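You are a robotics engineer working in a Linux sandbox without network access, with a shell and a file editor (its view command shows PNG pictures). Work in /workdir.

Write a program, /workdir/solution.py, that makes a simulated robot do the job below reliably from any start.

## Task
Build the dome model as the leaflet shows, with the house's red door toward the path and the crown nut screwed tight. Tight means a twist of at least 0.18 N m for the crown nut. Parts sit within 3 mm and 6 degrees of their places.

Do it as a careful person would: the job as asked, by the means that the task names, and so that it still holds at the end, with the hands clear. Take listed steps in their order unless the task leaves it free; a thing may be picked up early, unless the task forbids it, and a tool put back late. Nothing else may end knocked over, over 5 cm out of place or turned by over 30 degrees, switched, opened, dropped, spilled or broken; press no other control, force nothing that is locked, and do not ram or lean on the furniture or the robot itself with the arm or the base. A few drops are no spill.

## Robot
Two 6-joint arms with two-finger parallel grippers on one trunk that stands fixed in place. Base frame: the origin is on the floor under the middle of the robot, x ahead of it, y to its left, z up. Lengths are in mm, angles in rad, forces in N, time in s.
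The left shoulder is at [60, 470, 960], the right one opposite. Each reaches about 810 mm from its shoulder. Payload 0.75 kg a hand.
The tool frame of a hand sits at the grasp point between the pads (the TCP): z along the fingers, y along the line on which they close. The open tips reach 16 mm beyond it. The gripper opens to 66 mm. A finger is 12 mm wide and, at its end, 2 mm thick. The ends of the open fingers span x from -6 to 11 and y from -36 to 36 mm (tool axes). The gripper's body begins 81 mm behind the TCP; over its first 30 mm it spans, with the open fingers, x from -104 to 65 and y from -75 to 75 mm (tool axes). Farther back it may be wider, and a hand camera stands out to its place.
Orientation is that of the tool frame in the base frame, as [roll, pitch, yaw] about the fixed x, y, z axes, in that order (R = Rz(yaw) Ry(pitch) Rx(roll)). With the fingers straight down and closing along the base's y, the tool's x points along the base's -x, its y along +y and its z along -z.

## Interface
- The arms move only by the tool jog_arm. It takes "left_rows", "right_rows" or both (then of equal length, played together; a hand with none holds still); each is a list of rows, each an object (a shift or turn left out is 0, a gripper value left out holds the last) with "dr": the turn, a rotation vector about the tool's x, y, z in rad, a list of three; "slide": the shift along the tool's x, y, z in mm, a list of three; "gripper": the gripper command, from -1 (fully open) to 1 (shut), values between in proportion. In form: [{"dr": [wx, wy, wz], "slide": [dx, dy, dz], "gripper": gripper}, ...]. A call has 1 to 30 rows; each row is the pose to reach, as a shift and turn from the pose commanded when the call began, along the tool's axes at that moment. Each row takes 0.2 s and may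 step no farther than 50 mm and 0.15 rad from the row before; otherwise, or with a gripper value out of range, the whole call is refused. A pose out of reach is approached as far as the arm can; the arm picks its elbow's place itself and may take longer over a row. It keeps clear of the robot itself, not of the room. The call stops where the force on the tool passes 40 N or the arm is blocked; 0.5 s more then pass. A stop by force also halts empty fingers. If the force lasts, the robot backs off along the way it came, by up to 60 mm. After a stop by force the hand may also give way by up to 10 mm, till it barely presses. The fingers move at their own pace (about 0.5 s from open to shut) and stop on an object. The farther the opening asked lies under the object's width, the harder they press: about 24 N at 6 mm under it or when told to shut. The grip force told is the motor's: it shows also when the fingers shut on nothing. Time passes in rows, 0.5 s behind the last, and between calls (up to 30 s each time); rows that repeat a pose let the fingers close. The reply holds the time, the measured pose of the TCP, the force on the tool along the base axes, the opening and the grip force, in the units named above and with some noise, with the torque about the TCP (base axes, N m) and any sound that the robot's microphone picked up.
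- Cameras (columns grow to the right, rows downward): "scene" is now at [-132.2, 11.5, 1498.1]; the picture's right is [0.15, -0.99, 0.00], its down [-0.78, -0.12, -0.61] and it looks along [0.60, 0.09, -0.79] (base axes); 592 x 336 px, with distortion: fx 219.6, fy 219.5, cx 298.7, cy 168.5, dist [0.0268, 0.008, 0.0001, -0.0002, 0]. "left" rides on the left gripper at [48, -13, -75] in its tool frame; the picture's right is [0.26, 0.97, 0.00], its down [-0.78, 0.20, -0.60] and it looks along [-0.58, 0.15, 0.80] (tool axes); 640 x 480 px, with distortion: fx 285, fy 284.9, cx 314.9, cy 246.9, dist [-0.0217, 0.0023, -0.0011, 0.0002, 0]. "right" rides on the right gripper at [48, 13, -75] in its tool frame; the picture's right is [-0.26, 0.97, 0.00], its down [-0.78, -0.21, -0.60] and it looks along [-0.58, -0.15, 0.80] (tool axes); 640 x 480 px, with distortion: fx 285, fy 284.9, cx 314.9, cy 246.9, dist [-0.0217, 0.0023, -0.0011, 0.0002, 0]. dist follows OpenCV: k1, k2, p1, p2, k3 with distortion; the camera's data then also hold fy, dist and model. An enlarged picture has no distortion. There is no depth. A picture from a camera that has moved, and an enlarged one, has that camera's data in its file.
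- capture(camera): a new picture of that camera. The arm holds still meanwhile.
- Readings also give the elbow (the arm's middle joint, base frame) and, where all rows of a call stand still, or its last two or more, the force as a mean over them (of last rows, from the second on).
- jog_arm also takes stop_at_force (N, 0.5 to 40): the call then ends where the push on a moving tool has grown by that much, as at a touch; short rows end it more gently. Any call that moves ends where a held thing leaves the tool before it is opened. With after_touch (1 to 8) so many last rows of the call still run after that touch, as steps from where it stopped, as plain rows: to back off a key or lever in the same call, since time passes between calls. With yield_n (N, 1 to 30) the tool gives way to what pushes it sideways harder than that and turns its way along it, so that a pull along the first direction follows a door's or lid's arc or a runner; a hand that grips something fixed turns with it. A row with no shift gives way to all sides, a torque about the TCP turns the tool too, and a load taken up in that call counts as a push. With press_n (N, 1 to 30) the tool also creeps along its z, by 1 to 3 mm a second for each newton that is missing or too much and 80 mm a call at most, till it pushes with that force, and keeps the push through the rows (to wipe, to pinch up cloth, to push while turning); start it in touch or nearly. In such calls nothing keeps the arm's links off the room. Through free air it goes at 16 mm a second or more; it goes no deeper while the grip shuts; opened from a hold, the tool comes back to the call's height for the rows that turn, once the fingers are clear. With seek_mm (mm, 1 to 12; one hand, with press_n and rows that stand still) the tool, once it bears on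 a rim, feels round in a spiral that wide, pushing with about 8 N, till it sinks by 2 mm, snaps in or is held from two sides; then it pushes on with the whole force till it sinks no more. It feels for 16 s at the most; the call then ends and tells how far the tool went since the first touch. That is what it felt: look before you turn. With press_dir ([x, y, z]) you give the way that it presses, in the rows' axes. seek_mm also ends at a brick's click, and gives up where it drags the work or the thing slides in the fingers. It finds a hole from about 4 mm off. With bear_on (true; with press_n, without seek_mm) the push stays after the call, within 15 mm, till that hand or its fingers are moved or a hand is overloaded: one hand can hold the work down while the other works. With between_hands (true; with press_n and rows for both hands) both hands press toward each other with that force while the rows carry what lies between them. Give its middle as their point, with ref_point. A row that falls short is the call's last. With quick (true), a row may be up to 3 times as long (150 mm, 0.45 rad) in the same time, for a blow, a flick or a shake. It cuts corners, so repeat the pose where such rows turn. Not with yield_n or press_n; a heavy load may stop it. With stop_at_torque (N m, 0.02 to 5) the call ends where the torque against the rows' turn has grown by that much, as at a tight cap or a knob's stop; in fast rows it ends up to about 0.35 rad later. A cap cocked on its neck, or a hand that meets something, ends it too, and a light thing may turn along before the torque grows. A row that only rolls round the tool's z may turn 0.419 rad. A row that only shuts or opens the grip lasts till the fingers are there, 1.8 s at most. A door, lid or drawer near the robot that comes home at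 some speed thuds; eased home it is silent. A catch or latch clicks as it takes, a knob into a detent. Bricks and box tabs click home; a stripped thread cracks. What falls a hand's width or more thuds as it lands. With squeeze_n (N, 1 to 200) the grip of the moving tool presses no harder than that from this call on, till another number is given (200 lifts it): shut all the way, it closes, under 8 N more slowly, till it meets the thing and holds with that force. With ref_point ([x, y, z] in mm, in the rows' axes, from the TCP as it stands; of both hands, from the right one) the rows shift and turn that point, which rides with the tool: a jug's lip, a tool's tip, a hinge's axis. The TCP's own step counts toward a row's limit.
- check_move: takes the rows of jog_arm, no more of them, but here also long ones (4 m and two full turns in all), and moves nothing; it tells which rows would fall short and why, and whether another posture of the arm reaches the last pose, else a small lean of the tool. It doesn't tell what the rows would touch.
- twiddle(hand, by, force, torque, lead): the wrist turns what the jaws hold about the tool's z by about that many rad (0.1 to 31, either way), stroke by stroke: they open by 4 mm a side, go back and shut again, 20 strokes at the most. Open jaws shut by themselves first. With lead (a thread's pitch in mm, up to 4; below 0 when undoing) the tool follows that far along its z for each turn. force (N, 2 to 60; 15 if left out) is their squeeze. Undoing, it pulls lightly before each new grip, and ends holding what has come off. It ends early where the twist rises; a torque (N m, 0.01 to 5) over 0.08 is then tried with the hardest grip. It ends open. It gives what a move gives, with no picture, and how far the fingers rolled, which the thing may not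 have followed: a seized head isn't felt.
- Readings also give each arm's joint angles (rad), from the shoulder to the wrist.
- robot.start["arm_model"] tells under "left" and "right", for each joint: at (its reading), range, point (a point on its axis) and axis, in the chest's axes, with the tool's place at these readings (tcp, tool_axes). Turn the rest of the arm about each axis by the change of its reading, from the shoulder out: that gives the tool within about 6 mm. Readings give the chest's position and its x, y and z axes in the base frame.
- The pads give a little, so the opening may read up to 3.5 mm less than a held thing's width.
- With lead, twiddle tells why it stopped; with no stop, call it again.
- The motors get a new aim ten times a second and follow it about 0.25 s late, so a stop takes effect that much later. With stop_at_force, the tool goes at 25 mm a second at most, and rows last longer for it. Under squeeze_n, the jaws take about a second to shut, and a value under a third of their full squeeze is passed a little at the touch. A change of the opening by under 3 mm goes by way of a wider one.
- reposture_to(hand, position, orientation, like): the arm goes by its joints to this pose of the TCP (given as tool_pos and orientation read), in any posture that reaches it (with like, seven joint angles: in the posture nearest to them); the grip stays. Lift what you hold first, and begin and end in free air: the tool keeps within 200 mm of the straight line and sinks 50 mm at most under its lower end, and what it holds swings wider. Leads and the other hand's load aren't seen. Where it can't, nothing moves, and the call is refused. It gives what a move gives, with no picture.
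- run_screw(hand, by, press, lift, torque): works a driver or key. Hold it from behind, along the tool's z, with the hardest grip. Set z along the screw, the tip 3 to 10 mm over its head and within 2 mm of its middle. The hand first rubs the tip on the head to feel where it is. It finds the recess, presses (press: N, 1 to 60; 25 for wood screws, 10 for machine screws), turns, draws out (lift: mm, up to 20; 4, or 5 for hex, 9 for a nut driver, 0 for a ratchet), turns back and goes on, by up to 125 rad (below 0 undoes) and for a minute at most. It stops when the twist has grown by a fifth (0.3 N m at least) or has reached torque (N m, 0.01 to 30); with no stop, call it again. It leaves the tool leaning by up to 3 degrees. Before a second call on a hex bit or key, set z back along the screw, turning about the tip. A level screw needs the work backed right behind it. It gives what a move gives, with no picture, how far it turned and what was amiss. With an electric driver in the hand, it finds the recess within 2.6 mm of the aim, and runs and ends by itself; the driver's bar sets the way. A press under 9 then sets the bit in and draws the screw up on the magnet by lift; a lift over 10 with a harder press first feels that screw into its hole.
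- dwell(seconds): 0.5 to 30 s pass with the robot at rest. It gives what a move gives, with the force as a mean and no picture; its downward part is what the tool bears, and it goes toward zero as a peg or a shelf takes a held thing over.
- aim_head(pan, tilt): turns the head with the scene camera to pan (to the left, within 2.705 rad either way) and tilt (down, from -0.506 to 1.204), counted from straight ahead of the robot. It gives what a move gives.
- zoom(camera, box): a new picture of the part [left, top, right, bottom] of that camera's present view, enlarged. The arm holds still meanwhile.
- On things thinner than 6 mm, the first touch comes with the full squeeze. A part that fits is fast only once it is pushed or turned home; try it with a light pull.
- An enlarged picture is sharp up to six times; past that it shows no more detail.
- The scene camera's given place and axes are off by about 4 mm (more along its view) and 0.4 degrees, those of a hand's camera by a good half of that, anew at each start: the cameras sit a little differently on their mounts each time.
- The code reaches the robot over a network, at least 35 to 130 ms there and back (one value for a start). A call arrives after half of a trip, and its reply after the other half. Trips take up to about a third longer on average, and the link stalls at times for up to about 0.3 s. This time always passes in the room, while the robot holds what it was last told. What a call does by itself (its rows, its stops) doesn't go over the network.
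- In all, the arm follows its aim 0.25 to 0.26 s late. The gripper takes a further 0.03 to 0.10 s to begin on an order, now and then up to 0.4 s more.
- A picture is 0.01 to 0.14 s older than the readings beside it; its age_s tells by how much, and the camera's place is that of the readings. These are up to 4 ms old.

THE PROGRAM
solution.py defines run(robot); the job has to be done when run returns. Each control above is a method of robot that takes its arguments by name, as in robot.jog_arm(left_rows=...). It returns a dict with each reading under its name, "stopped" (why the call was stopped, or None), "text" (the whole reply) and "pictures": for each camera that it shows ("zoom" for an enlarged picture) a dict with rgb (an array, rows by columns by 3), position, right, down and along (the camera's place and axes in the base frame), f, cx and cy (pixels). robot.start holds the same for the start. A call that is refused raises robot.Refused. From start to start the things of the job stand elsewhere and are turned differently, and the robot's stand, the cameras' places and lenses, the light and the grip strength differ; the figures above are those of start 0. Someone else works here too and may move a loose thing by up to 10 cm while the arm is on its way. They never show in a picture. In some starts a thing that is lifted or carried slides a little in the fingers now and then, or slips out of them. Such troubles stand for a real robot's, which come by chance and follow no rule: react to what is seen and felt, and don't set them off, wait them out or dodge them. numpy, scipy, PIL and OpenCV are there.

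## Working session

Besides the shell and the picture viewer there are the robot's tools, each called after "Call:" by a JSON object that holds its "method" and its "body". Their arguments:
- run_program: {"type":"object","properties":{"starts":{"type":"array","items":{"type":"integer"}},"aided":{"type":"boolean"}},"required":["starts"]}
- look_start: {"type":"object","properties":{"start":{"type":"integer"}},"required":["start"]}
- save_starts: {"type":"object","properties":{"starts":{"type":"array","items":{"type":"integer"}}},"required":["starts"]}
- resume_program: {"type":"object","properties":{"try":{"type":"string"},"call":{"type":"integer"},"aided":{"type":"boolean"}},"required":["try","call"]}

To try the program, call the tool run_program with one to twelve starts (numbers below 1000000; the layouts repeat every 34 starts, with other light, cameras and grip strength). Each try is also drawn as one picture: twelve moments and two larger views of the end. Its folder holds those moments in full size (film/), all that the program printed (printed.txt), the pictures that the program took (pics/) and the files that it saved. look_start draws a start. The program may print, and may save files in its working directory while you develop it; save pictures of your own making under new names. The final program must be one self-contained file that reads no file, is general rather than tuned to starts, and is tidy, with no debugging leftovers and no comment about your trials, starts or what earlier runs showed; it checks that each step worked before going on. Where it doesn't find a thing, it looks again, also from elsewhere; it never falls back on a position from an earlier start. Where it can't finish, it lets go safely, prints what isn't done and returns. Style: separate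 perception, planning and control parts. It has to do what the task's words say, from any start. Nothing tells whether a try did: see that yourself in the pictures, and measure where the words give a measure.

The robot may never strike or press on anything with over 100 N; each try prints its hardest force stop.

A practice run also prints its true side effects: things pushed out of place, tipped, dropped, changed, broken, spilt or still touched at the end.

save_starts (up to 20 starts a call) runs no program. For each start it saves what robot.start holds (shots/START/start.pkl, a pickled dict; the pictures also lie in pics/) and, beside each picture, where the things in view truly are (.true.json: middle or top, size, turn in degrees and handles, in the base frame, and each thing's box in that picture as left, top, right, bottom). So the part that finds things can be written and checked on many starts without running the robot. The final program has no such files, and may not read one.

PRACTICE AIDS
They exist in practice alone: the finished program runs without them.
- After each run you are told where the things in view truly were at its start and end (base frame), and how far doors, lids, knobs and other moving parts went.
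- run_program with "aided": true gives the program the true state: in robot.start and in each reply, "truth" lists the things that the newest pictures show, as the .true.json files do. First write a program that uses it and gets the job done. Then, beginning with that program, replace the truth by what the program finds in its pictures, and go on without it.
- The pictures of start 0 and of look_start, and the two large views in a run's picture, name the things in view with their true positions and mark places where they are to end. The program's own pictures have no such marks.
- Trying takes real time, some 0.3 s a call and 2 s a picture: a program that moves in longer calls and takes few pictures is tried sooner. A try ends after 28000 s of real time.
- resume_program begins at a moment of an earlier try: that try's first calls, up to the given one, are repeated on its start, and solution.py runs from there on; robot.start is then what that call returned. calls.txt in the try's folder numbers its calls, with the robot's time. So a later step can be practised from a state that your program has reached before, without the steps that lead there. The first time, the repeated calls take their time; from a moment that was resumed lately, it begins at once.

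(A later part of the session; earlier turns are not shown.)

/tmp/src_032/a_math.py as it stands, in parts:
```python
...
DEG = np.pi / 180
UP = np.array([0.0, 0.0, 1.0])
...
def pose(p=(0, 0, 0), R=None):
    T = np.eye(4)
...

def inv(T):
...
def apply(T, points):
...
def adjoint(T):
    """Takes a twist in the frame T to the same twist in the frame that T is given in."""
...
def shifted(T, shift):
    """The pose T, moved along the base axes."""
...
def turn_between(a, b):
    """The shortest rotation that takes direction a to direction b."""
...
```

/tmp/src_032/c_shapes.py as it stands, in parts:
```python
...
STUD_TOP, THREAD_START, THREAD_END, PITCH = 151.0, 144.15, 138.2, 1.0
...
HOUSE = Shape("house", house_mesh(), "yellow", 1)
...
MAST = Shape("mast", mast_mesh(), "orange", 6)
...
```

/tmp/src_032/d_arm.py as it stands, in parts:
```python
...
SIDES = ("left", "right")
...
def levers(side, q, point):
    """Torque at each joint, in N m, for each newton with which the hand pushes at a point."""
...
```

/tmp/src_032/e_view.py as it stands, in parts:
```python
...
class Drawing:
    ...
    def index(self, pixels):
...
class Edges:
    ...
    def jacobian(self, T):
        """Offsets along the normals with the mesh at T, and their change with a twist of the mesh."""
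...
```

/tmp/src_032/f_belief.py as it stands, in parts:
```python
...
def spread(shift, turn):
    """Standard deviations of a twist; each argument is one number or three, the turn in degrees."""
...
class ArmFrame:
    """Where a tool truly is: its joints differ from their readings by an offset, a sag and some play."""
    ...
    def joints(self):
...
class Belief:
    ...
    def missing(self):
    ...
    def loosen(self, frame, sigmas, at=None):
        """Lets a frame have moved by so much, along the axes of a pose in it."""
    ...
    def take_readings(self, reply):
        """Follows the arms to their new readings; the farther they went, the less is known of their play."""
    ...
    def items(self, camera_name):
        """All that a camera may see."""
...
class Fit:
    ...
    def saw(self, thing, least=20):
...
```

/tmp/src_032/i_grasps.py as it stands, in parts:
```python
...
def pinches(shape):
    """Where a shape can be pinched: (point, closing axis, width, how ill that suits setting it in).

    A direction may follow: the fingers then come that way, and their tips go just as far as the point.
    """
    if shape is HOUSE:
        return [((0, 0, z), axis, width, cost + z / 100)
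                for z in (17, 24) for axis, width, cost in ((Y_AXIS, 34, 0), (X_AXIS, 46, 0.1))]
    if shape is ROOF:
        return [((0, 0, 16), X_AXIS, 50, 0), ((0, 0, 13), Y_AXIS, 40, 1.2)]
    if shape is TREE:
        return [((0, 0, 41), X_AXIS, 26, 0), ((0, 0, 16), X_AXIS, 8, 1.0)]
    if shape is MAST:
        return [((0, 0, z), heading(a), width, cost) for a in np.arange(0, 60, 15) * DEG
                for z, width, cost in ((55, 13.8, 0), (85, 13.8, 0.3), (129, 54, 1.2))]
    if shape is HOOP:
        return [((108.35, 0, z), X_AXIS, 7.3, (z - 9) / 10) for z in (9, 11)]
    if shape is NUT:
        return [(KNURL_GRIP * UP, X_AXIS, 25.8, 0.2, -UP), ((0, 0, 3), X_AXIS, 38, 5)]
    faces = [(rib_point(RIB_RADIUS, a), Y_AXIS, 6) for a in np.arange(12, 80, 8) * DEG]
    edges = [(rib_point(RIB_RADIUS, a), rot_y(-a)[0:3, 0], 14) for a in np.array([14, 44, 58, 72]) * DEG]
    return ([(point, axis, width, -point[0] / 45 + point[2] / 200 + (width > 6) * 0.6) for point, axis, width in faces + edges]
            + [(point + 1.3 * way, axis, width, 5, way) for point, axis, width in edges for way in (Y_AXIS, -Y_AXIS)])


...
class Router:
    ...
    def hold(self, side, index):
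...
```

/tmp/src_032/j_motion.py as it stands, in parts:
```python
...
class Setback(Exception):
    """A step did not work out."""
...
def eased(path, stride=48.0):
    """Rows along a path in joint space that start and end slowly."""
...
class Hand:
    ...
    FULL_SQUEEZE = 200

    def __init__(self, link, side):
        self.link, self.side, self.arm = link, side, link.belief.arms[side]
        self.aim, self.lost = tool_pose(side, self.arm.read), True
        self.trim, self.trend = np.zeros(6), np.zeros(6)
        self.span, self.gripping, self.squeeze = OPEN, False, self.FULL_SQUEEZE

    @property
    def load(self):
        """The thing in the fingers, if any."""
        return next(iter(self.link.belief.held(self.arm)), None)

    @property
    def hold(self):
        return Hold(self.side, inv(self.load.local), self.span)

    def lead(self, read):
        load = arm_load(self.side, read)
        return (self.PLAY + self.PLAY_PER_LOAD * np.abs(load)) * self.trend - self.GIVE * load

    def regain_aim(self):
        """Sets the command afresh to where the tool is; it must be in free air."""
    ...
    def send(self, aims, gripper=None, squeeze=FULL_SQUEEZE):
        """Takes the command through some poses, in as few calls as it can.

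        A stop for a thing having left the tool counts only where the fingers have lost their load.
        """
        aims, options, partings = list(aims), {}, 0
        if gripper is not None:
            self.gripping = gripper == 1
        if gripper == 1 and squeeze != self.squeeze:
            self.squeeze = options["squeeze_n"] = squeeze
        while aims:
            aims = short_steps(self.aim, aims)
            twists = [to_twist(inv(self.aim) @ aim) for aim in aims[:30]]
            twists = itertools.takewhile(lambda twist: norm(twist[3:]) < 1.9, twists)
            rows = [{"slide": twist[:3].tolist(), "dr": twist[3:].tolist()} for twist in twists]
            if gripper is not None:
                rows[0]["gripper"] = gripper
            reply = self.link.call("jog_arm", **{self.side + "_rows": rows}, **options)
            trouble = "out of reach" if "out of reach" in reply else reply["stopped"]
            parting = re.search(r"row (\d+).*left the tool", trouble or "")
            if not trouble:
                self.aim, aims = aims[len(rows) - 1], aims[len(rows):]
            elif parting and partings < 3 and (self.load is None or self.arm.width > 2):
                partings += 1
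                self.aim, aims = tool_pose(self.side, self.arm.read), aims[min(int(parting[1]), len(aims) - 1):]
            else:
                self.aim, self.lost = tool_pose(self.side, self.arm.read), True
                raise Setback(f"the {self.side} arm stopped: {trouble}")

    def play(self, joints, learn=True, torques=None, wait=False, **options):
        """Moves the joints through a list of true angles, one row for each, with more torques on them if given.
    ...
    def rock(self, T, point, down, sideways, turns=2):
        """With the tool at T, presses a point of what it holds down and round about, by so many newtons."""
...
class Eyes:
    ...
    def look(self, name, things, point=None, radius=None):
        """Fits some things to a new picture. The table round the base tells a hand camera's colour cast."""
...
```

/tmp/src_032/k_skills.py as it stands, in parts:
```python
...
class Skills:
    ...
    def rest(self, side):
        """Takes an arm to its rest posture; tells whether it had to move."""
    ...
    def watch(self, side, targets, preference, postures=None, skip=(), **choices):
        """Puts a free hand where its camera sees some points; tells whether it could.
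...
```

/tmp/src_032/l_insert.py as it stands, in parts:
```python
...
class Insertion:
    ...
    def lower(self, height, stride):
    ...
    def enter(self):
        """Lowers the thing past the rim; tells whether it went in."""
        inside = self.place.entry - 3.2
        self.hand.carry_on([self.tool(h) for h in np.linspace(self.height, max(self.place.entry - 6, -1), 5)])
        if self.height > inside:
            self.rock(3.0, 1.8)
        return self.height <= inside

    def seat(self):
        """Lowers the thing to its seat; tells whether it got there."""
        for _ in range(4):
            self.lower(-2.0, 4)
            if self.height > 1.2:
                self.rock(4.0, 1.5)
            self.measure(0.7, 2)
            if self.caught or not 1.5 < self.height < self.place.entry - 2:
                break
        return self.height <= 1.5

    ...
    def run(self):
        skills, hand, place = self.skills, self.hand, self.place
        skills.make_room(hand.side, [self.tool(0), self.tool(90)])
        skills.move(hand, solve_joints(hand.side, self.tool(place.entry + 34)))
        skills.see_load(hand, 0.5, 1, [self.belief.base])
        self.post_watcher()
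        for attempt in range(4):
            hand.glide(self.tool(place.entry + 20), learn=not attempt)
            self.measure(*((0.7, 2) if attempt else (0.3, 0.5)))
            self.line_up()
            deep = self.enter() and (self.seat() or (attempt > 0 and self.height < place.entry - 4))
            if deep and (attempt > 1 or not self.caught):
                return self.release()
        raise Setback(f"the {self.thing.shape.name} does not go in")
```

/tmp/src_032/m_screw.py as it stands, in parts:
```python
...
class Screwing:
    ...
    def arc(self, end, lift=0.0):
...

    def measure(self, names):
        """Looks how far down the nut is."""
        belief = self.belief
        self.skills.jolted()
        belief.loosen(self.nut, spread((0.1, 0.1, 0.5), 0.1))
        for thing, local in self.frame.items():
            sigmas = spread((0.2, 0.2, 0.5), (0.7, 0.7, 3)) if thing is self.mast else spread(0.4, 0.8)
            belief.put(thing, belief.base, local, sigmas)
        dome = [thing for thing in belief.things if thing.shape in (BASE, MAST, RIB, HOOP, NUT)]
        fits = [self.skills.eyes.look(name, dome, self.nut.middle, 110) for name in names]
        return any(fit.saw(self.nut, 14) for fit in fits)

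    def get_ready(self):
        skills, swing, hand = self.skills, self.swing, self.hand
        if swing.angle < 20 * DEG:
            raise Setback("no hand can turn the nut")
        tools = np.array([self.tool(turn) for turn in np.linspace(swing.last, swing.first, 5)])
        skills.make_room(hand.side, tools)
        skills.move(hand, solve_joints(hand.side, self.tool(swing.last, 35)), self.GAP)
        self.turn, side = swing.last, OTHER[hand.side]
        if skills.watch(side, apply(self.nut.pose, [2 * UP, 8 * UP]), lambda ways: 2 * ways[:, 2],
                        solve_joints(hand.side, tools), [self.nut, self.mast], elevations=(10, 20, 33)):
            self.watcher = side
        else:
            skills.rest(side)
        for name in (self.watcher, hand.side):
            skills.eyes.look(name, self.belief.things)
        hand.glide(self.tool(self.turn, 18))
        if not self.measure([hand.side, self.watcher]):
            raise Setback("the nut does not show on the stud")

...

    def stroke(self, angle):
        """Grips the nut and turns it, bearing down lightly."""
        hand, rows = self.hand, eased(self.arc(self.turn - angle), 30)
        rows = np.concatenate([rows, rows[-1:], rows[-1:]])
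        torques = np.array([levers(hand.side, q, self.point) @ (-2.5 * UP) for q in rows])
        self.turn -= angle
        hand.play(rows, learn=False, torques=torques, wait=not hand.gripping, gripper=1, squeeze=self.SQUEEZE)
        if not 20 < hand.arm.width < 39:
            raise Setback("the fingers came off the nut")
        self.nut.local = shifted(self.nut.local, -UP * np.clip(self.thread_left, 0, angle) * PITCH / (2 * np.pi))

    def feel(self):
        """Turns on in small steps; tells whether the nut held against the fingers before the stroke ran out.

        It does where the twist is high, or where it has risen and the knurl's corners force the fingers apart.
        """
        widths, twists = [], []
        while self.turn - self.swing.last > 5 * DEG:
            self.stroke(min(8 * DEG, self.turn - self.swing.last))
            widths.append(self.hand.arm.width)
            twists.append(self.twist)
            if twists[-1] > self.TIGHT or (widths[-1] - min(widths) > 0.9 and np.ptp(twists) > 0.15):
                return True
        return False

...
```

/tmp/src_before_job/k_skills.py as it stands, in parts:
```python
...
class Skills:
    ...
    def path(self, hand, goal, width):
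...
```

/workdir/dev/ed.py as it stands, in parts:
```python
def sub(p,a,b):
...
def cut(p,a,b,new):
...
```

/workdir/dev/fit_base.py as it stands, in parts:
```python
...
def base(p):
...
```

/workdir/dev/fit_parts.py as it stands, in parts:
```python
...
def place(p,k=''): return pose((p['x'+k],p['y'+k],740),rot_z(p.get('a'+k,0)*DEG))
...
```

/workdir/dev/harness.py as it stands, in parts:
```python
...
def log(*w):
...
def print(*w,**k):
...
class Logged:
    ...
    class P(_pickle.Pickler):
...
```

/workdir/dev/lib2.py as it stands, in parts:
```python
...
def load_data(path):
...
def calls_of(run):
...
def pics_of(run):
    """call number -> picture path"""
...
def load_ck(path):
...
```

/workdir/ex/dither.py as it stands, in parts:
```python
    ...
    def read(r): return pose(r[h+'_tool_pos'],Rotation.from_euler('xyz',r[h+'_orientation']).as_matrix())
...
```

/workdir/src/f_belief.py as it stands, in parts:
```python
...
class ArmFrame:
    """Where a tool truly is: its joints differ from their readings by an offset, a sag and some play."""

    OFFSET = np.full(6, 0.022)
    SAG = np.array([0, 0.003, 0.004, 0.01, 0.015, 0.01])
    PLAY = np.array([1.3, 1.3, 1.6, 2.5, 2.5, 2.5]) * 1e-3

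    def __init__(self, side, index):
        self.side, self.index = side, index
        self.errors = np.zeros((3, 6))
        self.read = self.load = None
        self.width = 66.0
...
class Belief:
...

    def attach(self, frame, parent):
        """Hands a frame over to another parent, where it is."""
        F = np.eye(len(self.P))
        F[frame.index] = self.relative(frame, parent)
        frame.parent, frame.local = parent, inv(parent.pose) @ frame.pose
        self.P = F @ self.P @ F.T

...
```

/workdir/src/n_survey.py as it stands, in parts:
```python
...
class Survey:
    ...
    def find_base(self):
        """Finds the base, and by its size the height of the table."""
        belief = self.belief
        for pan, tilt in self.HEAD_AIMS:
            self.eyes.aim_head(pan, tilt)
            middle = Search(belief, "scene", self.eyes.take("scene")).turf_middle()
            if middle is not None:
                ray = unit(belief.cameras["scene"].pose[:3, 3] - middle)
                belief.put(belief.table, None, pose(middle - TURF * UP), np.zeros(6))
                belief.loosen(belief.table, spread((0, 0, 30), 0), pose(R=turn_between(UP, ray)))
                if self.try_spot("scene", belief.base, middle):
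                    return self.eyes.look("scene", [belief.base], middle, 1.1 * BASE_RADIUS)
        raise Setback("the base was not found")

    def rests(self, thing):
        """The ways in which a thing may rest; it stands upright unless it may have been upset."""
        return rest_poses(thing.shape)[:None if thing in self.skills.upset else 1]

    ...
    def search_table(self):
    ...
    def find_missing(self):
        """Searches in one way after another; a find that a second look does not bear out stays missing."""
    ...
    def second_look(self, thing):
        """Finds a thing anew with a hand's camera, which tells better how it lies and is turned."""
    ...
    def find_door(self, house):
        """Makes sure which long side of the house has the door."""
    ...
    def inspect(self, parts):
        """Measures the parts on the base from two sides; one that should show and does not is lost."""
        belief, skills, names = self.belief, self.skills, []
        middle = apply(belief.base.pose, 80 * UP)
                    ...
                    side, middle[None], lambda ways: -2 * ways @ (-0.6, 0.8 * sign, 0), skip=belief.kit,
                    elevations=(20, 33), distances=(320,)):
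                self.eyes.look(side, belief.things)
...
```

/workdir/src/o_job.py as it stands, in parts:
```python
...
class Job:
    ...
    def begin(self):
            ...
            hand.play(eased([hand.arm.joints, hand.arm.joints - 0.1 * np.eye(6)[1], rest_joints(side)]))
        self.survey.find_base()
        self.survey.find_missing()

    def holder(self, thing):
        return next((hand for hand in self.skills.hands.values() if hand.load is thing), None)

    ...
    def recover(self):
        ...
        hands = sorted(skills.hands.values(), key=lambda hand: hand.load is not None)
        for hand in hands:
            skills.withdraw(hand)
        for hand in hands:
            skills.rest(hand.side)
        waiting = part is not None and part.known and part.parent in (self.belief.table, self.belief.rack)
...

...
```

```bash
cd /workdir; cat > /tmp/t3.py <<'E'
import re,glob,collections
cnt=collections.Counter()
for d in sorted(glob.glob('/workdir/runs/03[012]_start*')):
    name=None; seq=None
    for l in open(d+'/log.txt'):
        m=re.match(r'== checkpoint \d+ (.*)',l)
        if m: name=m[1]
        m=re.match(r'\s+\[(\d+)\] (enter|measure|seat) \[(.*?)\] stray [\d.]+ (\w*)',l)
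        if not m: continue
        h=float(m[3].split()[2])
        if m[2]=='enter':
            seq=[h]
            if m[4]!='True': print(d[-11:],name,m[1],'enter failed',h); seq=None
        elif m[2]=='measure' and seq is not None: seq.append(h)
        elif m[2]=='seat':
            cnt[len(seq)-1,m[4]]+=1
            if len(seq)>2 or m[4]!='True': print(d[-11:],name,m[1],seq,m[4])
            seq=None
print(cnt)
E
python3 /tmp/t3.py
```

```text
/030_start1 roof 142 enter failed 7.54
/030_start1 roof 149 enter failed 7.63
/030_start1 roof 159 enter failed 7.65
/030_start1 roof 168 enter failed 9.4
/030_start1 roof 195 enter failed 8.11
/030_start1 roof 204 enter failed 8.43
/030_start1 roof 214 enter failed 9.05
/030_start1 roof 221 enter failed 10.94
/030_start1 roof 248 enter failed 9.73
/030_start1 roof 255 enter failed 6.27
/030_start1 roof 264 enter failed 8.01
/030_start1 roof 271 enter failed 8.19
/030_start1 roof 314 enter failed 10.46
/030_start1 roof 322 enter failed 8.11
/030_start1 roof 330 enter failed 6.7
/030_start1 roof 341 enter failed 8.53
/030_start1 roof 365 enter failed 8.53
/030_start1 roof 372 enter failed 8.0
/030_start1 roof 379 enter failed 8.38
/030_start1 roof 387 enter failed 7.79
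/030_start1 roof 414 enter failed 10.73
/030_start1 roof 425 enter failed 8.44
/030_start1 roof 432 enter failed 10.51
/030_start1 roof 442 enter failed 8.64
/030_start1 roof 488 enter failed 9.31
/030_start1 roof 498 enter failed 9.21
/030_start1 roof 505 enter failed 16.93
/030_start1 roof 514 enter failed 7.31
/030_start1 roof 540 enter failed 7.34
/030_start1 roof 547 enter failed 7.71
/030_start1 roof 555 enter failed 7.6
/030_start1 roof 562 enter failed 7.76
/030_start4 rib 2 317 [6.56, 6.48, 6.42, 7.61, 7.96] False
031_start10 rib 4 347 [5.48, 2.24, 0.66] True
/031_start6 rib 6 477 [10.73, 2.75, 1.24] True
/031_start7 rib 5 480 [10.55, 5.5, 0.16] True
/031_start8 rib 2 261 enter failed 13.03
/032_start0 house 134 enter failed 3.07
032_start15 house 90 [2.19, 2.02, 2.01, 1.6, 1.8] False
032_start15 house 113 [1.73, 2.08, 1.83, 1.84, 1.77] False
032_start15 house 137 [1.84, 2.29, 1.78, 1.93, 1.77] False
032_start15 house 160 [2.23, 2.06, 1.71, 1.89, 1.91] False
032_start15 house 194 [2.05, 1.66, 1.81, 1.83, 1.77] False
032_start15 house 216 [2.09, 1.69, 1.83, 1.9, 1.94] False
032_start15 house 238 [2.01, 1.72, 1.83, 1.89, 1.85] False
032_start15 house 262 [1.57, 1.63, 1.83, 1.84, 1.8] False
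032_start19 rib 2 317 [10.83, 5.52, 0.12] True
032_start40 right tree 136 enter failed 13.78
032_start40 rib 2 321 [6.94, 6.31, 6.87, 7.4, 7.85] False
032_start40 rib 2 332 [9.98, 9.27] False
032_start40 rib 4 419 [6.2, 1.61] False
032_start45 rib 2 315 [7.19, 7.34, 0.3] True
Counter({(1, 'True'): 349, (4, 'False'): 10, (2, 'True'): 5, (1, 'False'): 2})
```

```bash
cd /workdir; sed -n 1,75p runs/032_start0/log.txt | cut -c1-190; cat dev/mock.py | cut -c1-220
```

```text
   [11] admit scene base True [0.76] [569.32  -4.66 758.29] [0. 0. 1.] 0
   [12] look scene: base:0.80/278
   [13] look scene: base:0.76/303
   [14] admit scene rack False [0.]
   [15] admit scene rack True [0.38] [580.86 320.16 803.18] [ 0. -0.  1.] 0
   [16] admit scene tree True [0.67] [601.89 507.99 769.04] [0.   0.01 1.  ] 0
   [17] admit scene tree True [0.67] [500.11 175.43 768.7 ] [0. 0. 1.] 0
   [18] admit scene mast False [-0.15]
   [19] admit scene mast True [0.78] [469.69 475.91 812.67] [ 0. -0.  1.] 77
   [20] admit scene house False [-0.7]
   [21] admit scene house False [-0.48]
   [22] admit scene house False [-0.37]
   [23] admit scene house False [-0.71]
   [24] admit scene roof False [0.12]
   [25] admit scene roof False [-0.72]
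   [26] admit scene roof False [-0.]
   [27] admit scene roof False [0.17]
   [28] admit scene nut False [-0.71]
   [29] admit scene nut False [-0.17]
   [30] admit scene nut False [-0.37]
   [31] admit scene nut False [-0.35]
   [32] look scene: base:0.76/299
   [33] admit scene hoop True [0.61] [ 590.44 -400.23  744.47] [0. 0. 1.] 0
   [34] admit scene house True [0.81] [ 400.23 -234.88  753.88] [0.01 0.   1.  ] -11
   [35] admit scene roof False [0.18]
   [36] admit scene roof False [0.23]
   [37] admit scene roof False [0.03]
   [38] admit scene roof True [0.81] [ 546.22 -223.05  751.18] [-0.  0.  1.] 107
   [39] admit scene nut False [-0.61]
   [40] admit scene nut False [0.41]
   [41] admit scene nut True [0.73] [ 407.54 -374.5   745.91] [-0.  0.  1.] 1
   [43] look left: rack:0.68/250 rib:0.79/32 tree:0.76/18 rib:0.86/18
   [44] admit left mast True [0.72 0.72] [469.25 476.03 813.35] [-0.01  0.    1.  ] 77
   [45] look scene: house:0.83/40
   [48] look right: base:0.71/202 house:0.77/94 roof:0.84/42 mast:0.64/31 rack:0.46/28 hoop:0.68/27
   [49] look right: house:0.72/236
== checkpoint 49 house
[49] step house pick 0.76 right [ 0.  0. 24.] 34.0 0.3s
   [51] look right: base:0.78/88 house:0.83/73
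   [54] look right: house:0.78/112
   [56] grip 33.4 34.0 24.3 [ 0.74  0.92 -0.74  0.01  0.14  0.08]
   [58] look right: house:0.65/121
   in hand True [-0.18 -3.89 -0.88  0.61  0.74  0.54] w 33.4
[58] step house set in 0.26 0.0s
   [60] look right: base:0.15/298 house:0.48/119
   in hand True [ 0.06  0.    0.05 -0.07 -0.02 -0.05] w 33.4
   [62] look left: base:0.64/296 hoop:0.21/44 house:0.05/44 rack:0.81/35 tree:0.85/37 nut:0.43/24 roof:0.00/13
   [64] look right: base:0.20/292 house:0.59/117
   [65] look left: base:0.38/271 house:0.01/216
   [66] look right: base:0.20/295 house:0.57/123
   [67] look left: base:0.37/267 house:0.01/217
!! [67] Setback: the house and its place do not show as expected
== checkpoint 67 recover
   [71] look scene: base:0.74/308 rack:0.76/246 mast:0.78/67 rib:0.86/42 rib:0.86/41 rib:0.86/38 rib:0.83/37 rib:0.85/35 rib:0.87/35 tree:0.82/21 tree:0.86/17
   [72] look scene: base:0.77/311 hoop:0.84/153 roof:0.73/31 nut:0.83/21
   inspect
== checkpoint 72 house
[72] step house set in 1.05 0.0s
   [75] look right: base:0.17/301 house:0.55/119
   in hand True [ 0.29 -0.12  0.1  -0.47 -1.84 -0.88] w 33.2
   [77] look left: base:0.70/288 tree:0.85/44 house:0.08/41 hoop:0.19/40 rack:0.81/36 nut:0.67/27
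   [79] look right: base:0.11/293 house:0.52/119
   [80] look left: base:0.36/268 house:0.01/211
   [81] look right: base:0.10/293 house:0.55/119
   [82] look left: base:0.37/273 house:0.01/217
!! [82] Setback: the house and its place do not show as expected
== checkpoint 82 recover
   [86] look scene: base:0.75/301 rack:0.75/264 mast:0.81/67 rib:0.82/43 rib:0.83/43 rib:0.84/40 rib:0.85/37 rib:0.83/36 rib:0.87/34 tree:0.82/20 tree:0.86/17
   [87] look scene: base:0.75/308 hoop:0.85/152 roof:0.72/30 nut:0.83/22
   inspect
== checkpoint 87 house
[87] step house set in 1.80 0.1s
   [90] look right: base:0.13/301 house:0.58/109
   in hand True [-0.05  0.08  0.02 -0.    0.04 -0.06] w 33.2
   [92] look left: base:0.64/285 house:0.22/46 rack:0.77/34 hoop:0.37/36
"""mock.py layout [seed] [key=value...]: runs the job against a kinematic stand-in"""
from lib2 import *
exec(open('/workdir/dev/harness.py').read())
PIN=np.linalg.pinv(HUE_AXES)
class Obj:
    def __init__(s,shape,T): s.shape,s.T,s.hands,s.rel,s.on=shape,T,[],None,None
    pose=property(lambda s:s.T); carriers=[]
class Mock:
    class Refused(Exception): pass
    def __init__(s,n,seed=0,drop=0,slide=0,shove=0):
        s.rng=r=np.random.default_rng(seed+100*n); s.drop,s.slide,s.shove=drop,slide,shove; s.clock=0; s.hits={}
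        st=s.start=pickle.load(open(f'/workdir/shots/{n}/start.pkl','rb')); tr=json.load(open(f'/workdir/shots/{n}/pics/000_scene.true.json'))['things']
        bx,by=[t for t in tr if 'turf' in t['name']][0]['centre'][:2]; s.base=Obj(BASE,pose((bx,by,740))); s.rack=Obj(RACK,pose((bx+25,by+307.5,740)))
        s.objs=[s.base,s.rack]+[Obj(RIB,s.rack.T@pose((0,(k-2.5)*37,9),rot_z(np.pi))) for k in range(6)]
        s.objs+=[Obj(NAMES[t['name']],pose((*t['centre'][:2],t['foot_top_z'][0]),rot_z((t['yaw']+30*('mast' in t['name']))*DEG))) for t in tr if NAMES.get(t['name'],RIB) is not RIB]
        s.places=leaflet(s); s.turned=0
        s.cmd={k:read_pose(st,k) for k in SIDES}; s.read={k:solve_joints(k,s.cmd[k]) for k in SIDES}; s.off={k:r.normal(0,.015,6) for k in SIDES}; s.w={k:66. for k in SIDES}
        s.lens={k:Picture(v) for k,v in st['pictures'].items()}; s.mount={k:pose(CAMERA_AT[k],(inv(s.cmd[k])@s.lens[k].told)[:3,:3]) for k in SIDES}
        s.err={k:from_twist(r.normal(size=6)*spread(2,.2)) for k in s.lens}; s.twist=0
    def all_of(s,sh): return [o for o in s.objs if o.shape is sh]
    def tool(s,k): return tool_pose(k,s.read[k]+s.off[k])
    def reply(s,stopped=None):
        r=dict(stopped=stopped,text='',clock=s.clock,pictures={})
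        for k in SIDES:
            T=tool_pose(k,s.read[k]); r.update({k+'_tool_pos':T[:3,3],k+'_orientation':Rotation.from_matrix(T[:3,:3]).as_euler('xyz'),k+'_width':s.w[k],k+'_ft_torque':s.twist*UP,k+'_contact_force':np.zeros(3),k+'_grip_fo
        return r
    def dwell(s,**a): return s.reply()
    aim_head=dwell
    def zoom(s,camera,box,key='zoom'):
        L=s.lens[camera]; k=L.size[0]/(box[2]-box[0]); lens=Lens(L.size,L.f*k,(L.centre-box[:2])*k)
        told=L.told if camera=='scene' else tool_pose(camera,s.read[camera])@s.mount[camera]; cam=(told if camera=='scene' else s.tool(camera)@s.mount[camera])@s.err[camera]
        items=[(o.shape.mesh,o.T) for o in s.objs]
        for a in SIDES:
            T=s.tool(a); items+=[(FINGERS[g],T@pose((0,g*s.w[a]/2,0))) for g in(1,-1)]+[(HAND_MESH,T)]+[(LINK_MESH,l) for l in link_poses(a,s.read[a]+s.off[a])]+[(CAMERA_MESH[a],T)]*(a!=camera)
        d=Drawing(Lens(lens.size*2,lens.f*2,lens.centre*2+.5),cam,items); c=np.exp(HUES[d.material]@PIN); c=c/c.mean(1,keepdims=True)*(np.exp(d.light)-13)[:,None]-12
        rgb=cv2.GaussianBlur(cv2.resize(np.clip(c,0,255).astype(np.uint8)[d.face],tuple(lens.size),interpolation=cv2.INTER_AREA),(0,0),.6)
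        return {'stopped':None,'pictures':{key:dict(rgb=rgb,f=lens.f,cx=lens.centre[0],cy=lens.centre[1],position=told[:3,3],right=told[:3,0],down=told[:3,1],along=told[:3,2])}}
    def capture(s,camera): return s.zoom(camera,[0,0,*s.lens[camera].size],camera)
    def go(s,k,T):
        q=solve_joints(k,T); l=arm_load(k,q); q=q+Hand.GIVE*l; p=Hand.PLAY+Hand.PLAY_PER_LOAD*abs(l); T0=s.tool(k)
        s.cmd[k]=T; s.read[k]=np.clip(s.read[k],q-p,q+p); T1=s.tool(k); s.clock+=.2
        for o in s.objs:
            if k in o.hands and o.on is not None and o.shape is NUT:
                s.turned-=rotvec(T1[:3,:3]@T0[:3,:3].T)[2]; s.twist=.4*(s.turned>37.6); s.turned=min(s.turned,37.7); o.T=o.on.pose@pose((0,0,-s.turned/2/np.pi))
            elif o.hands[:1]==[k]: o.T=T1@o.rel; o.on=None
            elif norm(o.T[:3,3]-T1[:3,3])<400 and k not in o.hands and not (o.shape is NUT and o.on):
                g=hand_gap(k,apply(inv(T1)@o.T,o.shape.cloud),s.w[k],1)
                if g<-2.5: s.hits[o.shape.name]=min(s.hits.get(o.shape.name,0),round(float(g),1))
    def settle(s,o,bounce=0):
        for p in s.places:
            if p.shape is o.shape:
                d=p.offset(o)
                if norm(d[:2,3])<2.5 and -5<d[2,3]<p.entry+5 and norm(rotvec(d))<8*DEG: o.T=p.pose@pose(R=rot_z(yaw_of(inv(p.pose)@o.T)-yaw_of(d))); o.on=p; return
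        mid=apply(o.T,o.shape.centre); rests=rest_poses(o.shape); R=rot(s.rng.normal(size=3)*bounce)@o.T[:3,:3]; rest=max(rests,key=lambda r:r[2,:3]@R[2])
        for t in range(200):
            xy=mid[:2]+s.rng.normal(size=2)*bounce*(20+t); r=norm(xy-s.base.T[:2,3])
            o.T=pose((*xy,740+18*(r<145)),rot_z(yaw_of(R@rest[:3,:3].T)))@rest
            pts=np.concatenate([apply(x.T,x.shape.cloud) for x in s.objs if x is not o]); pts=pts[pts[:,2]>742+18*(r<145)]
            if not bounce or (cKDTree(pts).query(apply(o.T,o.shape.cloud))[0].min()>5 and xy[0]>250): break
    def grip(s,k,g):
        w=33*(1-g); T=s.tool(k); s.twist=0
        for o in sorted(s.objs[2:],key=lambda o:o.shape is not NUT):
            p=apply(inv(T)@o.T,o.shape.cloud); y=p[(abs(p[:,0]-3)<8)&(p[:,2]>2)&(p[:,2]<17)&(abs(p[:,1])<s.w[k]/2+2),1]
            if k in o.hands:
                if w<=s.w[k]: return
                o.hands.remove(k)
                if o.hands: o.rel=inv(s.tool(o.hands[0]))@o.T
                elif o.on is None: s.settle(o)
            elif o.shape is NUT and o.on is not None and len(y) and w<20: o.hands.append(k); s.w[k]=25.; return
            elif len(y)>1 and np.ptp(y)>max(w,3):
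                o.hands.append(k); o.rel=pose((0,-(y.max()+y.min())/2,0))@inv(T)@o.T if len(o.hands)==1 else o.rel; s.w[k]=np.ptp(y)-1; return
        s.w[k]=w
    def reposture_to(s,hand,position,orientation): s.go(hand,pose(position,Rotation.from_euler('xyz',orientation).as_matrix())); return s.reply()
    def jog_arm(s,squeeze_n=None,**a):
        (k,rows),=a.items(); k=k[:-5]; c0=s.cmd[k]; assert 1<=len(rows)<=30
        if s.clock>25 and len(rows)>8 and s.rng.random()<s.shove:
            o=min([o for o in s.objs if not o.hands and o.on is None and o.shape not in(BASE,RACK,RIB)] or [None],key=lambda o:o and norm(o.T[:3,3]-(c0@from_twist(np.r_[rows[-1]['slide'],rows[-1]['dr']]))[:3,3]))
            if o: o.T=shifted(o.T,60*heading(s.rng.uniform(0,6.3))); s.settle(o,.05); print('## shoved',o.shape.name)
        for r in rows:
            s.go(k,c0@from_twist(np.r_[r['slide'],r['dr']]))
            if 'gripper' in r: s.grip(k,r['gripper'])
            for o in s.objs:
                if o.hands==[k] and o.on is None and o.T[2,3]>800:
                    if s.rng.random()<s.drop: o.hands=[]; s.settle(o,1); s.w[k]=0; s.cmd[k]=tool_pose(k,s.read[k]); print('## dropped',o.shape.name,o.T[:3,3],o.T[2,:3]); return s.reply('stopped in row 1 (x hand): the hel
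                    if s.rng.random()<s.slide: d=s.rng.normal(size=6)*spread((2,0,2),(0,5,0)); o.rel=pose(PAD)@from_twist(d)@pose(-PAD)@o.rel; print('## slid',o.shape.name,d*np.r_[1,1,1,57,57,57])
        return s.reply()
n=int(sys.argv[1]); d=f'/tmp/mock_{"_".join(sys.argv[1:])}'; os.system(f'rm -rf {d}; mkdir {d}'); os.chdir(d); out=sys.stdout; sys.stdout=open('printed.txt','w',1)
M=Mock(n,**{kv.split('=')[0]:eval(kv.split('=')[1]) for kv in sys.argv[2:]}); t0=time.time(); OVERLAYS=False; CHECKPOINTS=False
run(M); sys.stdout=out
print(*sys.argv[1:],'seated',sum(o.on is not None for o in M.objs),'turned %.0f'%M.turned,'hits',M.hits,'%.0fs'%(time.time()-t0)); os.system("grep -E 'Setback|Not done|##|Error' printed.txt | cut -c1-120")
```

```bash
cd /workdir; cat > dev/replay.py <<'E'
"""replay.py variant runs...: replays the recorded looks of the first part with another prior; prints the innovations"""
from lib2 import *
import copy
class Replay:
    class Refused(Exception): pass
    def __init__(s,run,last):
        s.C=calls_of(run); s.P=pics_of(run); s.i=0; s.last=last; s.state=s.C[0][3]
    def __getattr__(s,name):
        def f(**a):
            if name in('zoom','capture'):
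                while s.C[s.i][1] not in('zoom','capture'): s.state=s.C[s.i][3] if 'left_width' in s.C[s.i][3] else s.state; s.i+=1; s.job.belief.take_readings(s.state)
                n,_,args,r,_=s.C[s.i]; s.i+=1; s.n=n
                if n>s.last or args['camera']!=a['camera']: raise StopIteration
                return {'stopped':None,'pictures':{('zoom' if name=='zoom' else a['camera']):load_data(s.P[n])}}
            while s.C[s.i][1] not in('zoom','capture'):
                s.state=s.C[s.i][3]; s.i+=1
                if name=='dwell' or s.C[s.i-1][1]==name and name!='jog_arm' or (a and any('gripper' in r[0] for r in a.values() if isinstance(r,list) and isinstance(r[0],dict))): break
            return dict(s.state,stopped=None)
        return f
E
cat > /tmp/t4.py <<'E'
import sys; sys.path.insert(0,'/workdir/dev')
from lib2 import *
# refit the hand looks of a run with a fresh arm filter: things are taken from the final (best) belief where static
run=sys.argv[1]
for prior in ([1.26]*6,[0.9,0.6,0.6,2.5,1.8,3.0],[1.2,1.2,1.2,3,2.5,3]):
    pass
cks=sorted(glob.glob(f'/workdir/runs/{run}/ck_*.pkl'),key=lambda p:int(p.split('_')[-1][:-4]))
j=load_ck(cks[-1])
for s,a in j.belief.arms.items(): print(run,s,a.errors[0]/DEG,a.errors[1]*1e3)
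E
for r in 032_start0 032_start2 032_start4 032_start15 032_start16 032_start17 032_start19 032_start40 032_start42 032_start44 032_start45 031_start1 031_start3 031_start5 031_start7 031_start9 031_start12 031_start13 031_start14; do python3 /tmp/t4.py $r; done
```

```text
032_start0 left [-0.295  0.383 -0.514  1.819  0.393  0.936] [ 0.    -0.082  0.577  1.958 -1.469  0.348]
032_start0 right [-0.029 -0.551  0.425  1.357 -0.878 -3.783] [ 0.     0.657 -2.617  5.555 -0.218  2.318]
032_start2 left [-2.36   0.494  0.015  6.459 -2.49   0.433] [ 0.     0.519 -1.463  1.507  0.326 -9.413]
032_start2 right [-0.797  0.16   0.403  1.843 -0.85   3.449] [ 0.     0.226 -3.112 -0.104  2.773  8.02 ]
032_start4 left [-0.724  0.525 -0.549  0.049 -1.06   0.286] [ 0.    -0.233 -0.972 -0.17   2.294 -1.848]
032_start4 right [ 0.385  0.465 -0.419 -2.954  1.233 -0.642] [ 0.    -0.153  0.269  2.62  -1.249 -5.162]
032_start15 left [-1.305  1.059 -0.811  1.214 -2.245 -0.394] [ 0.    -0.389 -1.829  2.394  3.823  1.328]
032_start15 right [ 0.263  0.467 -0.083 -3.059  1.03  -4.589] [ 0.    -0.056 -1.724  3.728  3.591 -3.18 ]
032_start16 left [ 0.54   0.35  -0.327 -0.962  2.311 -2.162] [ 0.    -0.947 -0.19   1.485 -1.109  1.321]
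032_start16 right [ 0.918 -0.091  0.203 -1.675 -0.052 -0.879] [ 0.    -0.157 -0.178  2.385  0.742  2.745]
032_start17 left [ 0.765 -0.289  0.147 -0.113 -0.157 -0.028] [ 0.    -0.497  3.183 -1.485 -5.386 16.815]
032_start17 right [-1.174 -0.768  0.349  5.31  -1.472 -3.57 ] [ 0.    -0.048 -1.712  9.342 -3.078 13.167]
032_start19 left [-0.796  0.528 -0.435  2.337  2.074 -2.54 ] [ 0.    -0.369 -0.1    5.552  2.877 -1.803]
032_start19 right [ 0.009 -0.019  0.301  0.259  1.068  0.78 ] [ 0.    -0.054  0.774 -6.179 -3.493  3.409]
032_start40 left [ 0.746 -0.132  0.449 -1.16  -0.069  1.62 ] [ 0.     0.27  -0.244 -4.187 -2.374  7.334]
032_start40 right [ 1.101  0.133  0.063 -2.178 -1.061  2.01 ] [ 0.     0.039 -1.153  6.44   0.734 -1.341]
032_start42 left [ 0.185  0.552 -0.325 -1.585 -1.319  0.779] [ 0.    -0.555 -0.535 -0.599  0.369 -1.683]
032_start42 right [-0.153 -0.143  0.136 -1.203 -0.966 -1.778] [ 0.     0.545  1.808 -5.305  3.991 -4.751]
032_start44 left [ 1.22   0.153 -0.021 -2.013  0.438  2.883] [ 0.    -0.227  0.619 -4.168 -2.556 -0.67 ]
032_start44 right [-0.053 -0.053  0.2    1.293 -2.803 -2.242] [ 0.    -0.055  2.134 -1.186 -2.811  0.804]
032_start45 left [ 0.305 -0.326  0.34   1.216 -0.701  2.771] [ 0.     0.167  1.007 -5.174 -2.102  4.251]
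032_start45 right [-0.506 -0.733  0.026  2.961 -2.173  2.82 ] [0.    0.386 1.589 0.122 3.166 6.865]
031_start1 left [-1.175  0.379 -0.733  0.405 -2.143 -0.228] [ 0.    -0.516  2.655  3.59  -1.82   2.986]
031_start1 right [-1.31  -0.416 -0.008  0.633  2.167  0.752] [ 0.     0.32   2.385  0.862 -4.102  9.984]
031_start3 left [-0.577  0.422 -0.118  0.155 -1.372 -7.975] [ 0.    -0.362  0.053 -2.152 -1.585  1.735]
031_start3 right [-0.222  0.046 -0.592 -0.899  2.148 -0.323] [0.    0.167 1.552 3.973 0.806 5.628]
031_start5 left [ 0.822 -0.003  0.003 -2.337  1.351 -0.933] [ 0.    -0.374  0.459 -3.917 -2.903  5.92 ]
031_start5 right [-0.462 -0.311  0.408  1.031  1.118  0.942] [ 0.    -0.074  1.156 -2.775 -2.871  6.552]
031_start7 left [ 1.18  -0.463  0.397 -3.441 -0.18   1.801] [ 0.     0.278 -0.525 -5.304 -1.657  4.573]
031_start7 right [ 0.657 -0.194  0.049 -1.93  -0.345 -3.568] [ 0.     0.316 -0.452  0.656  0.689  0.821]
031_start9 left [ 1.017 -0.415  0.214 -2.51  -0.007 -1.749] [ 0.     0.094  0.305 -2.106 -2.239  9.202]
031_start9 right [-0.257  0.06  -0.372  1.001 -0.015 -0.287] [ 0.    -0.025  1.101 -4.26  -4.06   5.243]
031_start12 left [-0.358  0.13   0.318  1.957  0.463  1.57 ] [ 0.    -0.277 -0.303  0.146 -0.941  2.012]
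031_start12 right [-0.316  0.111 -0.104  1.518  0.105 -0.637] [ 0.     0.067  0.078 -4.887 -2.23   5.072]
031_start13 left [ 1.106 -0.593  0.183 -3.897  0.676 -1.37 ] [ 0.    -0.293  1.299 -3.817 -5.4    6.   ]
031_start13 right [-0.592 -1.157  0.587  1.507  1.722 -1.452] [ 0.     0.586 -1.037  6.114  1.416 12.151]
031_start14 left [ 0.235  0.166 -0.123 -3.107 -1.026 -1.586] [ 0.    -0.231 -0.087 -3.009 -0.845  3.888]
031_start14 right [ 0.074  0.412 -0.402 -2.638  2.786 -3.678] [ 0.    -0.283  0.415  8.387  1.426 -5.309]
```

```bash
cd /workdir; cat dev/ed.py; cp -r src /tmp/src_033a; cat > /tmp/e1.py <<'E'
import sys; sys.path.insert(0,'/workdir/dev')
from ed import *
sub('f_belief','OFFSET = np.full(6, 0.022)','OFFSET = np.array([0.9, 0.6, 0.6, 2.5, 1.8, 3.0]) * DEG')
sub('f_belief','''    def attach(self, frame, parent):
''','''    def tie(self, frame, other, shares):
        """Lets a frame share the error of another, along some of its axes."""
        F = np.eye(len(self.P))
        F[frame.index] += np.diag(shares) @ adjoint(inv(frame.pose) @ other.pose) @ other.jacobian(len(F))
        self.P = F @ self.P @ F.T

    def unsettle(self):
        """Doubts what has been learnt about the offsets of the joints."""
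        for arm in self.arms.values():
            self.P[arm.index[:6], arm.index[:6]] += (0.4 * ArmFrame.OFFSET) ** 2

    def attach(self, frame, parent):
''')
sub('n_survey','''                belief.loosen(belief.table, spread((0, 0, 30), 0), pose(R=turn_between(UP, ray)))
''','''                belief.loosen(belief.table, spread((0, 0, 30), 0), pose(R=turn_between(UP, ray)))
                belief.tie(belief.table, belief.cameras["scene"], (1, 1, 0, 0, 0, 1))
''')
sub('n_survey','''    def rests(self, thing):
''','''    def calibrate(self):
        """Lets each free hand look over the things from two sides, which tells the offsets of its joints."""
        middle = apply(self.belief.base.pose, 60 * UP)
        for side, sign in zip(SIDES, (1, -1)):
            for way in ((-1, 0, 0), (0, sign, 0)) if self.skills.hands[side].load is None else ():
                if self.skills.watch(side, middle[None], lambda ways, way=way: -3 * ways @ way, skip=self.belief.kit,
                                     elevations=(46, 60), distances=(300,)):
                    self.eyes.look(side, self.belief.things)
            self.skills.rest(side)

    def rests(self, thing):
''')
sub('o_job','''        self.survey.find_base()
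        self.survey.find_missing()
''','''        self.survey.find_base()
        self.survey.search_table()
        self.survey.calibrate()
        self.survey.find_missing()
''')
E
grep -n "def sub" -A8 dev/ed.py
```

```text
def sub(p,a,b):
    p='/workdir/'+p; s=open(p).read(); assert s.count(a)==1,(p,a,s.count(a)); open(p,'w').write(s.replace(a,b))
def cut(p,a,b,new):
    p='/workdir/'+p; s=open(p).read(); assert s.count(a)==1,(p,a,s.count(a)); i=s.index(a); j=s.index(b,i) if b else len(s); open(p,'w').write(s[:i]+new+s[j:])
1:def sub(p,a,b):
2-    p='/workdir/'+p; s=open(p).read(); assert s.count(a)==1,(p,a,s.count(a)); open(p,'w').write(s.replace(a,b))
3-def cut(p,a,b,new):
4-    p='/workdir/'+p; s=open(p).read(); assert s.count(a)==1,(p,a,s.count(a)); i=s.index(a); j=s.index(b,i) if b else len(s); open(p,'w').write(s[:i]+new+s[j:])
```

```bash
cd /workdir; sed -i "s#sub('\([a-z]_[a-z]*\)'#sub('src/\1.py'#" /tmp/e1.py; python3 - <<'E'
s=open('/tmp/e1.py').read()
s=s.replace('''        self.survey.calibrate()
        self.survey.find_missing()''','''        self.survey.calibrate()
        self.survey.verify(self.belief.things)
        self.survey.find_missing()''')
s+='''
cut('src/n_survey.py','    def find_missing(self):','    def second_look','''+"'''"+'''    def verify(self, things):
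        """Takes another look at new finds that are easily mistaken."""
        for thing in things:
            if thing.found and (thing in self.haunts or thing.shape is MAST):
                self.second_look(thing)
            if thing.found and thing.shape is HOUSE:
                self.find_door(thing)

    def find_missing(self):
        """Searches in one way after another; a find that a second look does not bear out stays missing."""
        scans = [functools.partial(self.search_from_above, x, y) for x, y in self.SCAN]
        for search in (self.search_haunts, self.search_table, *scans):
            sought = self.belief.missing
            if sought:
                search()
                self.verify(sought)
        self.skills.upset.update(self.belief.missing)

'''+"'''"+''')
'''
open('/tmp/e1.py','w').write(s)
E
python3 /tmp/e1.py; cat > /tmp/e2.py <<'E'
import sys; sys.path.insert(0,'/workdir/dev')
from ed import *
sub('src/o_job.py','''        for hand in hands:
            skills.rest(hand.side)
        waiting''','''        for hand in hands:
            skills.rest(hand.side)
        self.belief.unsettle()
        waiting''')
sub('src/i_grasps.py','for z in (17, 24) for axis','for z in (21, 25) for axis')
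sub('src/j_motion.py','''        A stop for a thing having left the tool counts only where the fingers have lost their load.''','''        A stop for a thing having left the tool counts only where the fingers have shut on nothing.''')
sub('src/j_motion.py','(self.load is None or self.arm.width > 2)','(not self.gripping or self.arm.width > 2)')
sub('src/l_insert.py','''    @property
    def caught(self):''','''    @property
    def inside(self):
        """The thing is past the rim."""
        return self.height <= self.place.entry - 3.2

    @property
    def caught(self):''')
sub('src/l_insert.py','''        inside = self.place.entry - 3.2
''','')
sub('src/l_insert.py','''        if self.height > inside:
            self.rock(3.0, 1.8)
        return self.height <= inside
''','''        if not self.inside:
            self.rock(3.0, 1.8)
        return self.inside
''')
sub('src/l_insert.py','''        for _ in range(4):
            self.lower(-2.0, 4)''','''        for _ in range(2):
            self.lower(-2.0, 4)''')
sub('src/l_insert.py','(attempt > 0 and self.height < place.entry - 4))','(attempt > 0 and self.inside))')
sub('src/m_screw.py','''    def measure(self, names):
''','''    def advance(self, depth):
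        """Takes the nut to be so much farther down, as far as the thread allows."""
        height = self.nut.local[2, 3]
        self.nut.local = shifted(self.nut.local, UP * (np.clip(height - depth, THREAD_END, THREAD_START) - height))

    def measure(self, names):
''')
sub('src/m_screw.py','''        return any(fit.saw(self.nut, 14) for fit in fits)
''','''        self.advance(0)
        return any(fit.saw(self.nut, 10) for fit in fits)
''')
sub('src/m_screw.py','elevations=(10, 20, 33)','elevations=(20, 33)')
cut('src/m_screw.py','    def stroke(self, angle):','    def feel(self)','''    def press(self, joints, **options):
        """Goes through some joint angles with the fingers shut, bearing down lightly; tells whether they hold the nut."""
        torques = np.array([levers(self.hand.side, q, self.point) @ (-2.5 * UP) for q in joints])
        self.hand.play(joints, learn=False, torques=torques, gripper=1, squeeze=self.SQUEEZE, **options)
        return 20 < self.hand.arm.width < 39

    def stroke(self, angle):
        """Turns the nut that the fingers hold."""
        rows = eased(self.arc(self.turn - angle), 30)
        self.turn -= angle
        if not self.press(np.concatenate([rows, rows[-1:], rows[-1:]])):
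            raise Setback("the fingers came off the nut")
        self.advance(angle * PITCH / (2 * np.pi))

''')
E
sed -n 118,135p src/j_motion.py
```

```text
    def play(self, joints, learn=True, torques=None, wait=False, **options):
        """Moves the joints through a list of true angles, one row for each, with more torques on them if given.

        With wait, the fingers move first.
        """
        reads = [self.arm.reading_for(q) for q in joints]
        pushes = np.zeros((len(reads), 6)) if torques is None else torques / self.STIFFNESS
        aims, last = [self.aim] * wait, self.arm.read
        for read, push in zip(reads, pushes):
            moving = np.abs(read - last) > 1.5e-3
            self.trend = np.where(moving, np.sign(read - last), self.trend)
            last = np.where(moving, read, last)
            aims.append(tool_pose(self.side, read + self.lead(read) + self.trim + push))
        self.send(aims, **options)
        if learn:
            self.trim = np.clip(self.trim + 0.55 * (reads[-1] - self.arm.read), -0.04, 0.04)

    def follow(self, tools, **options):
```

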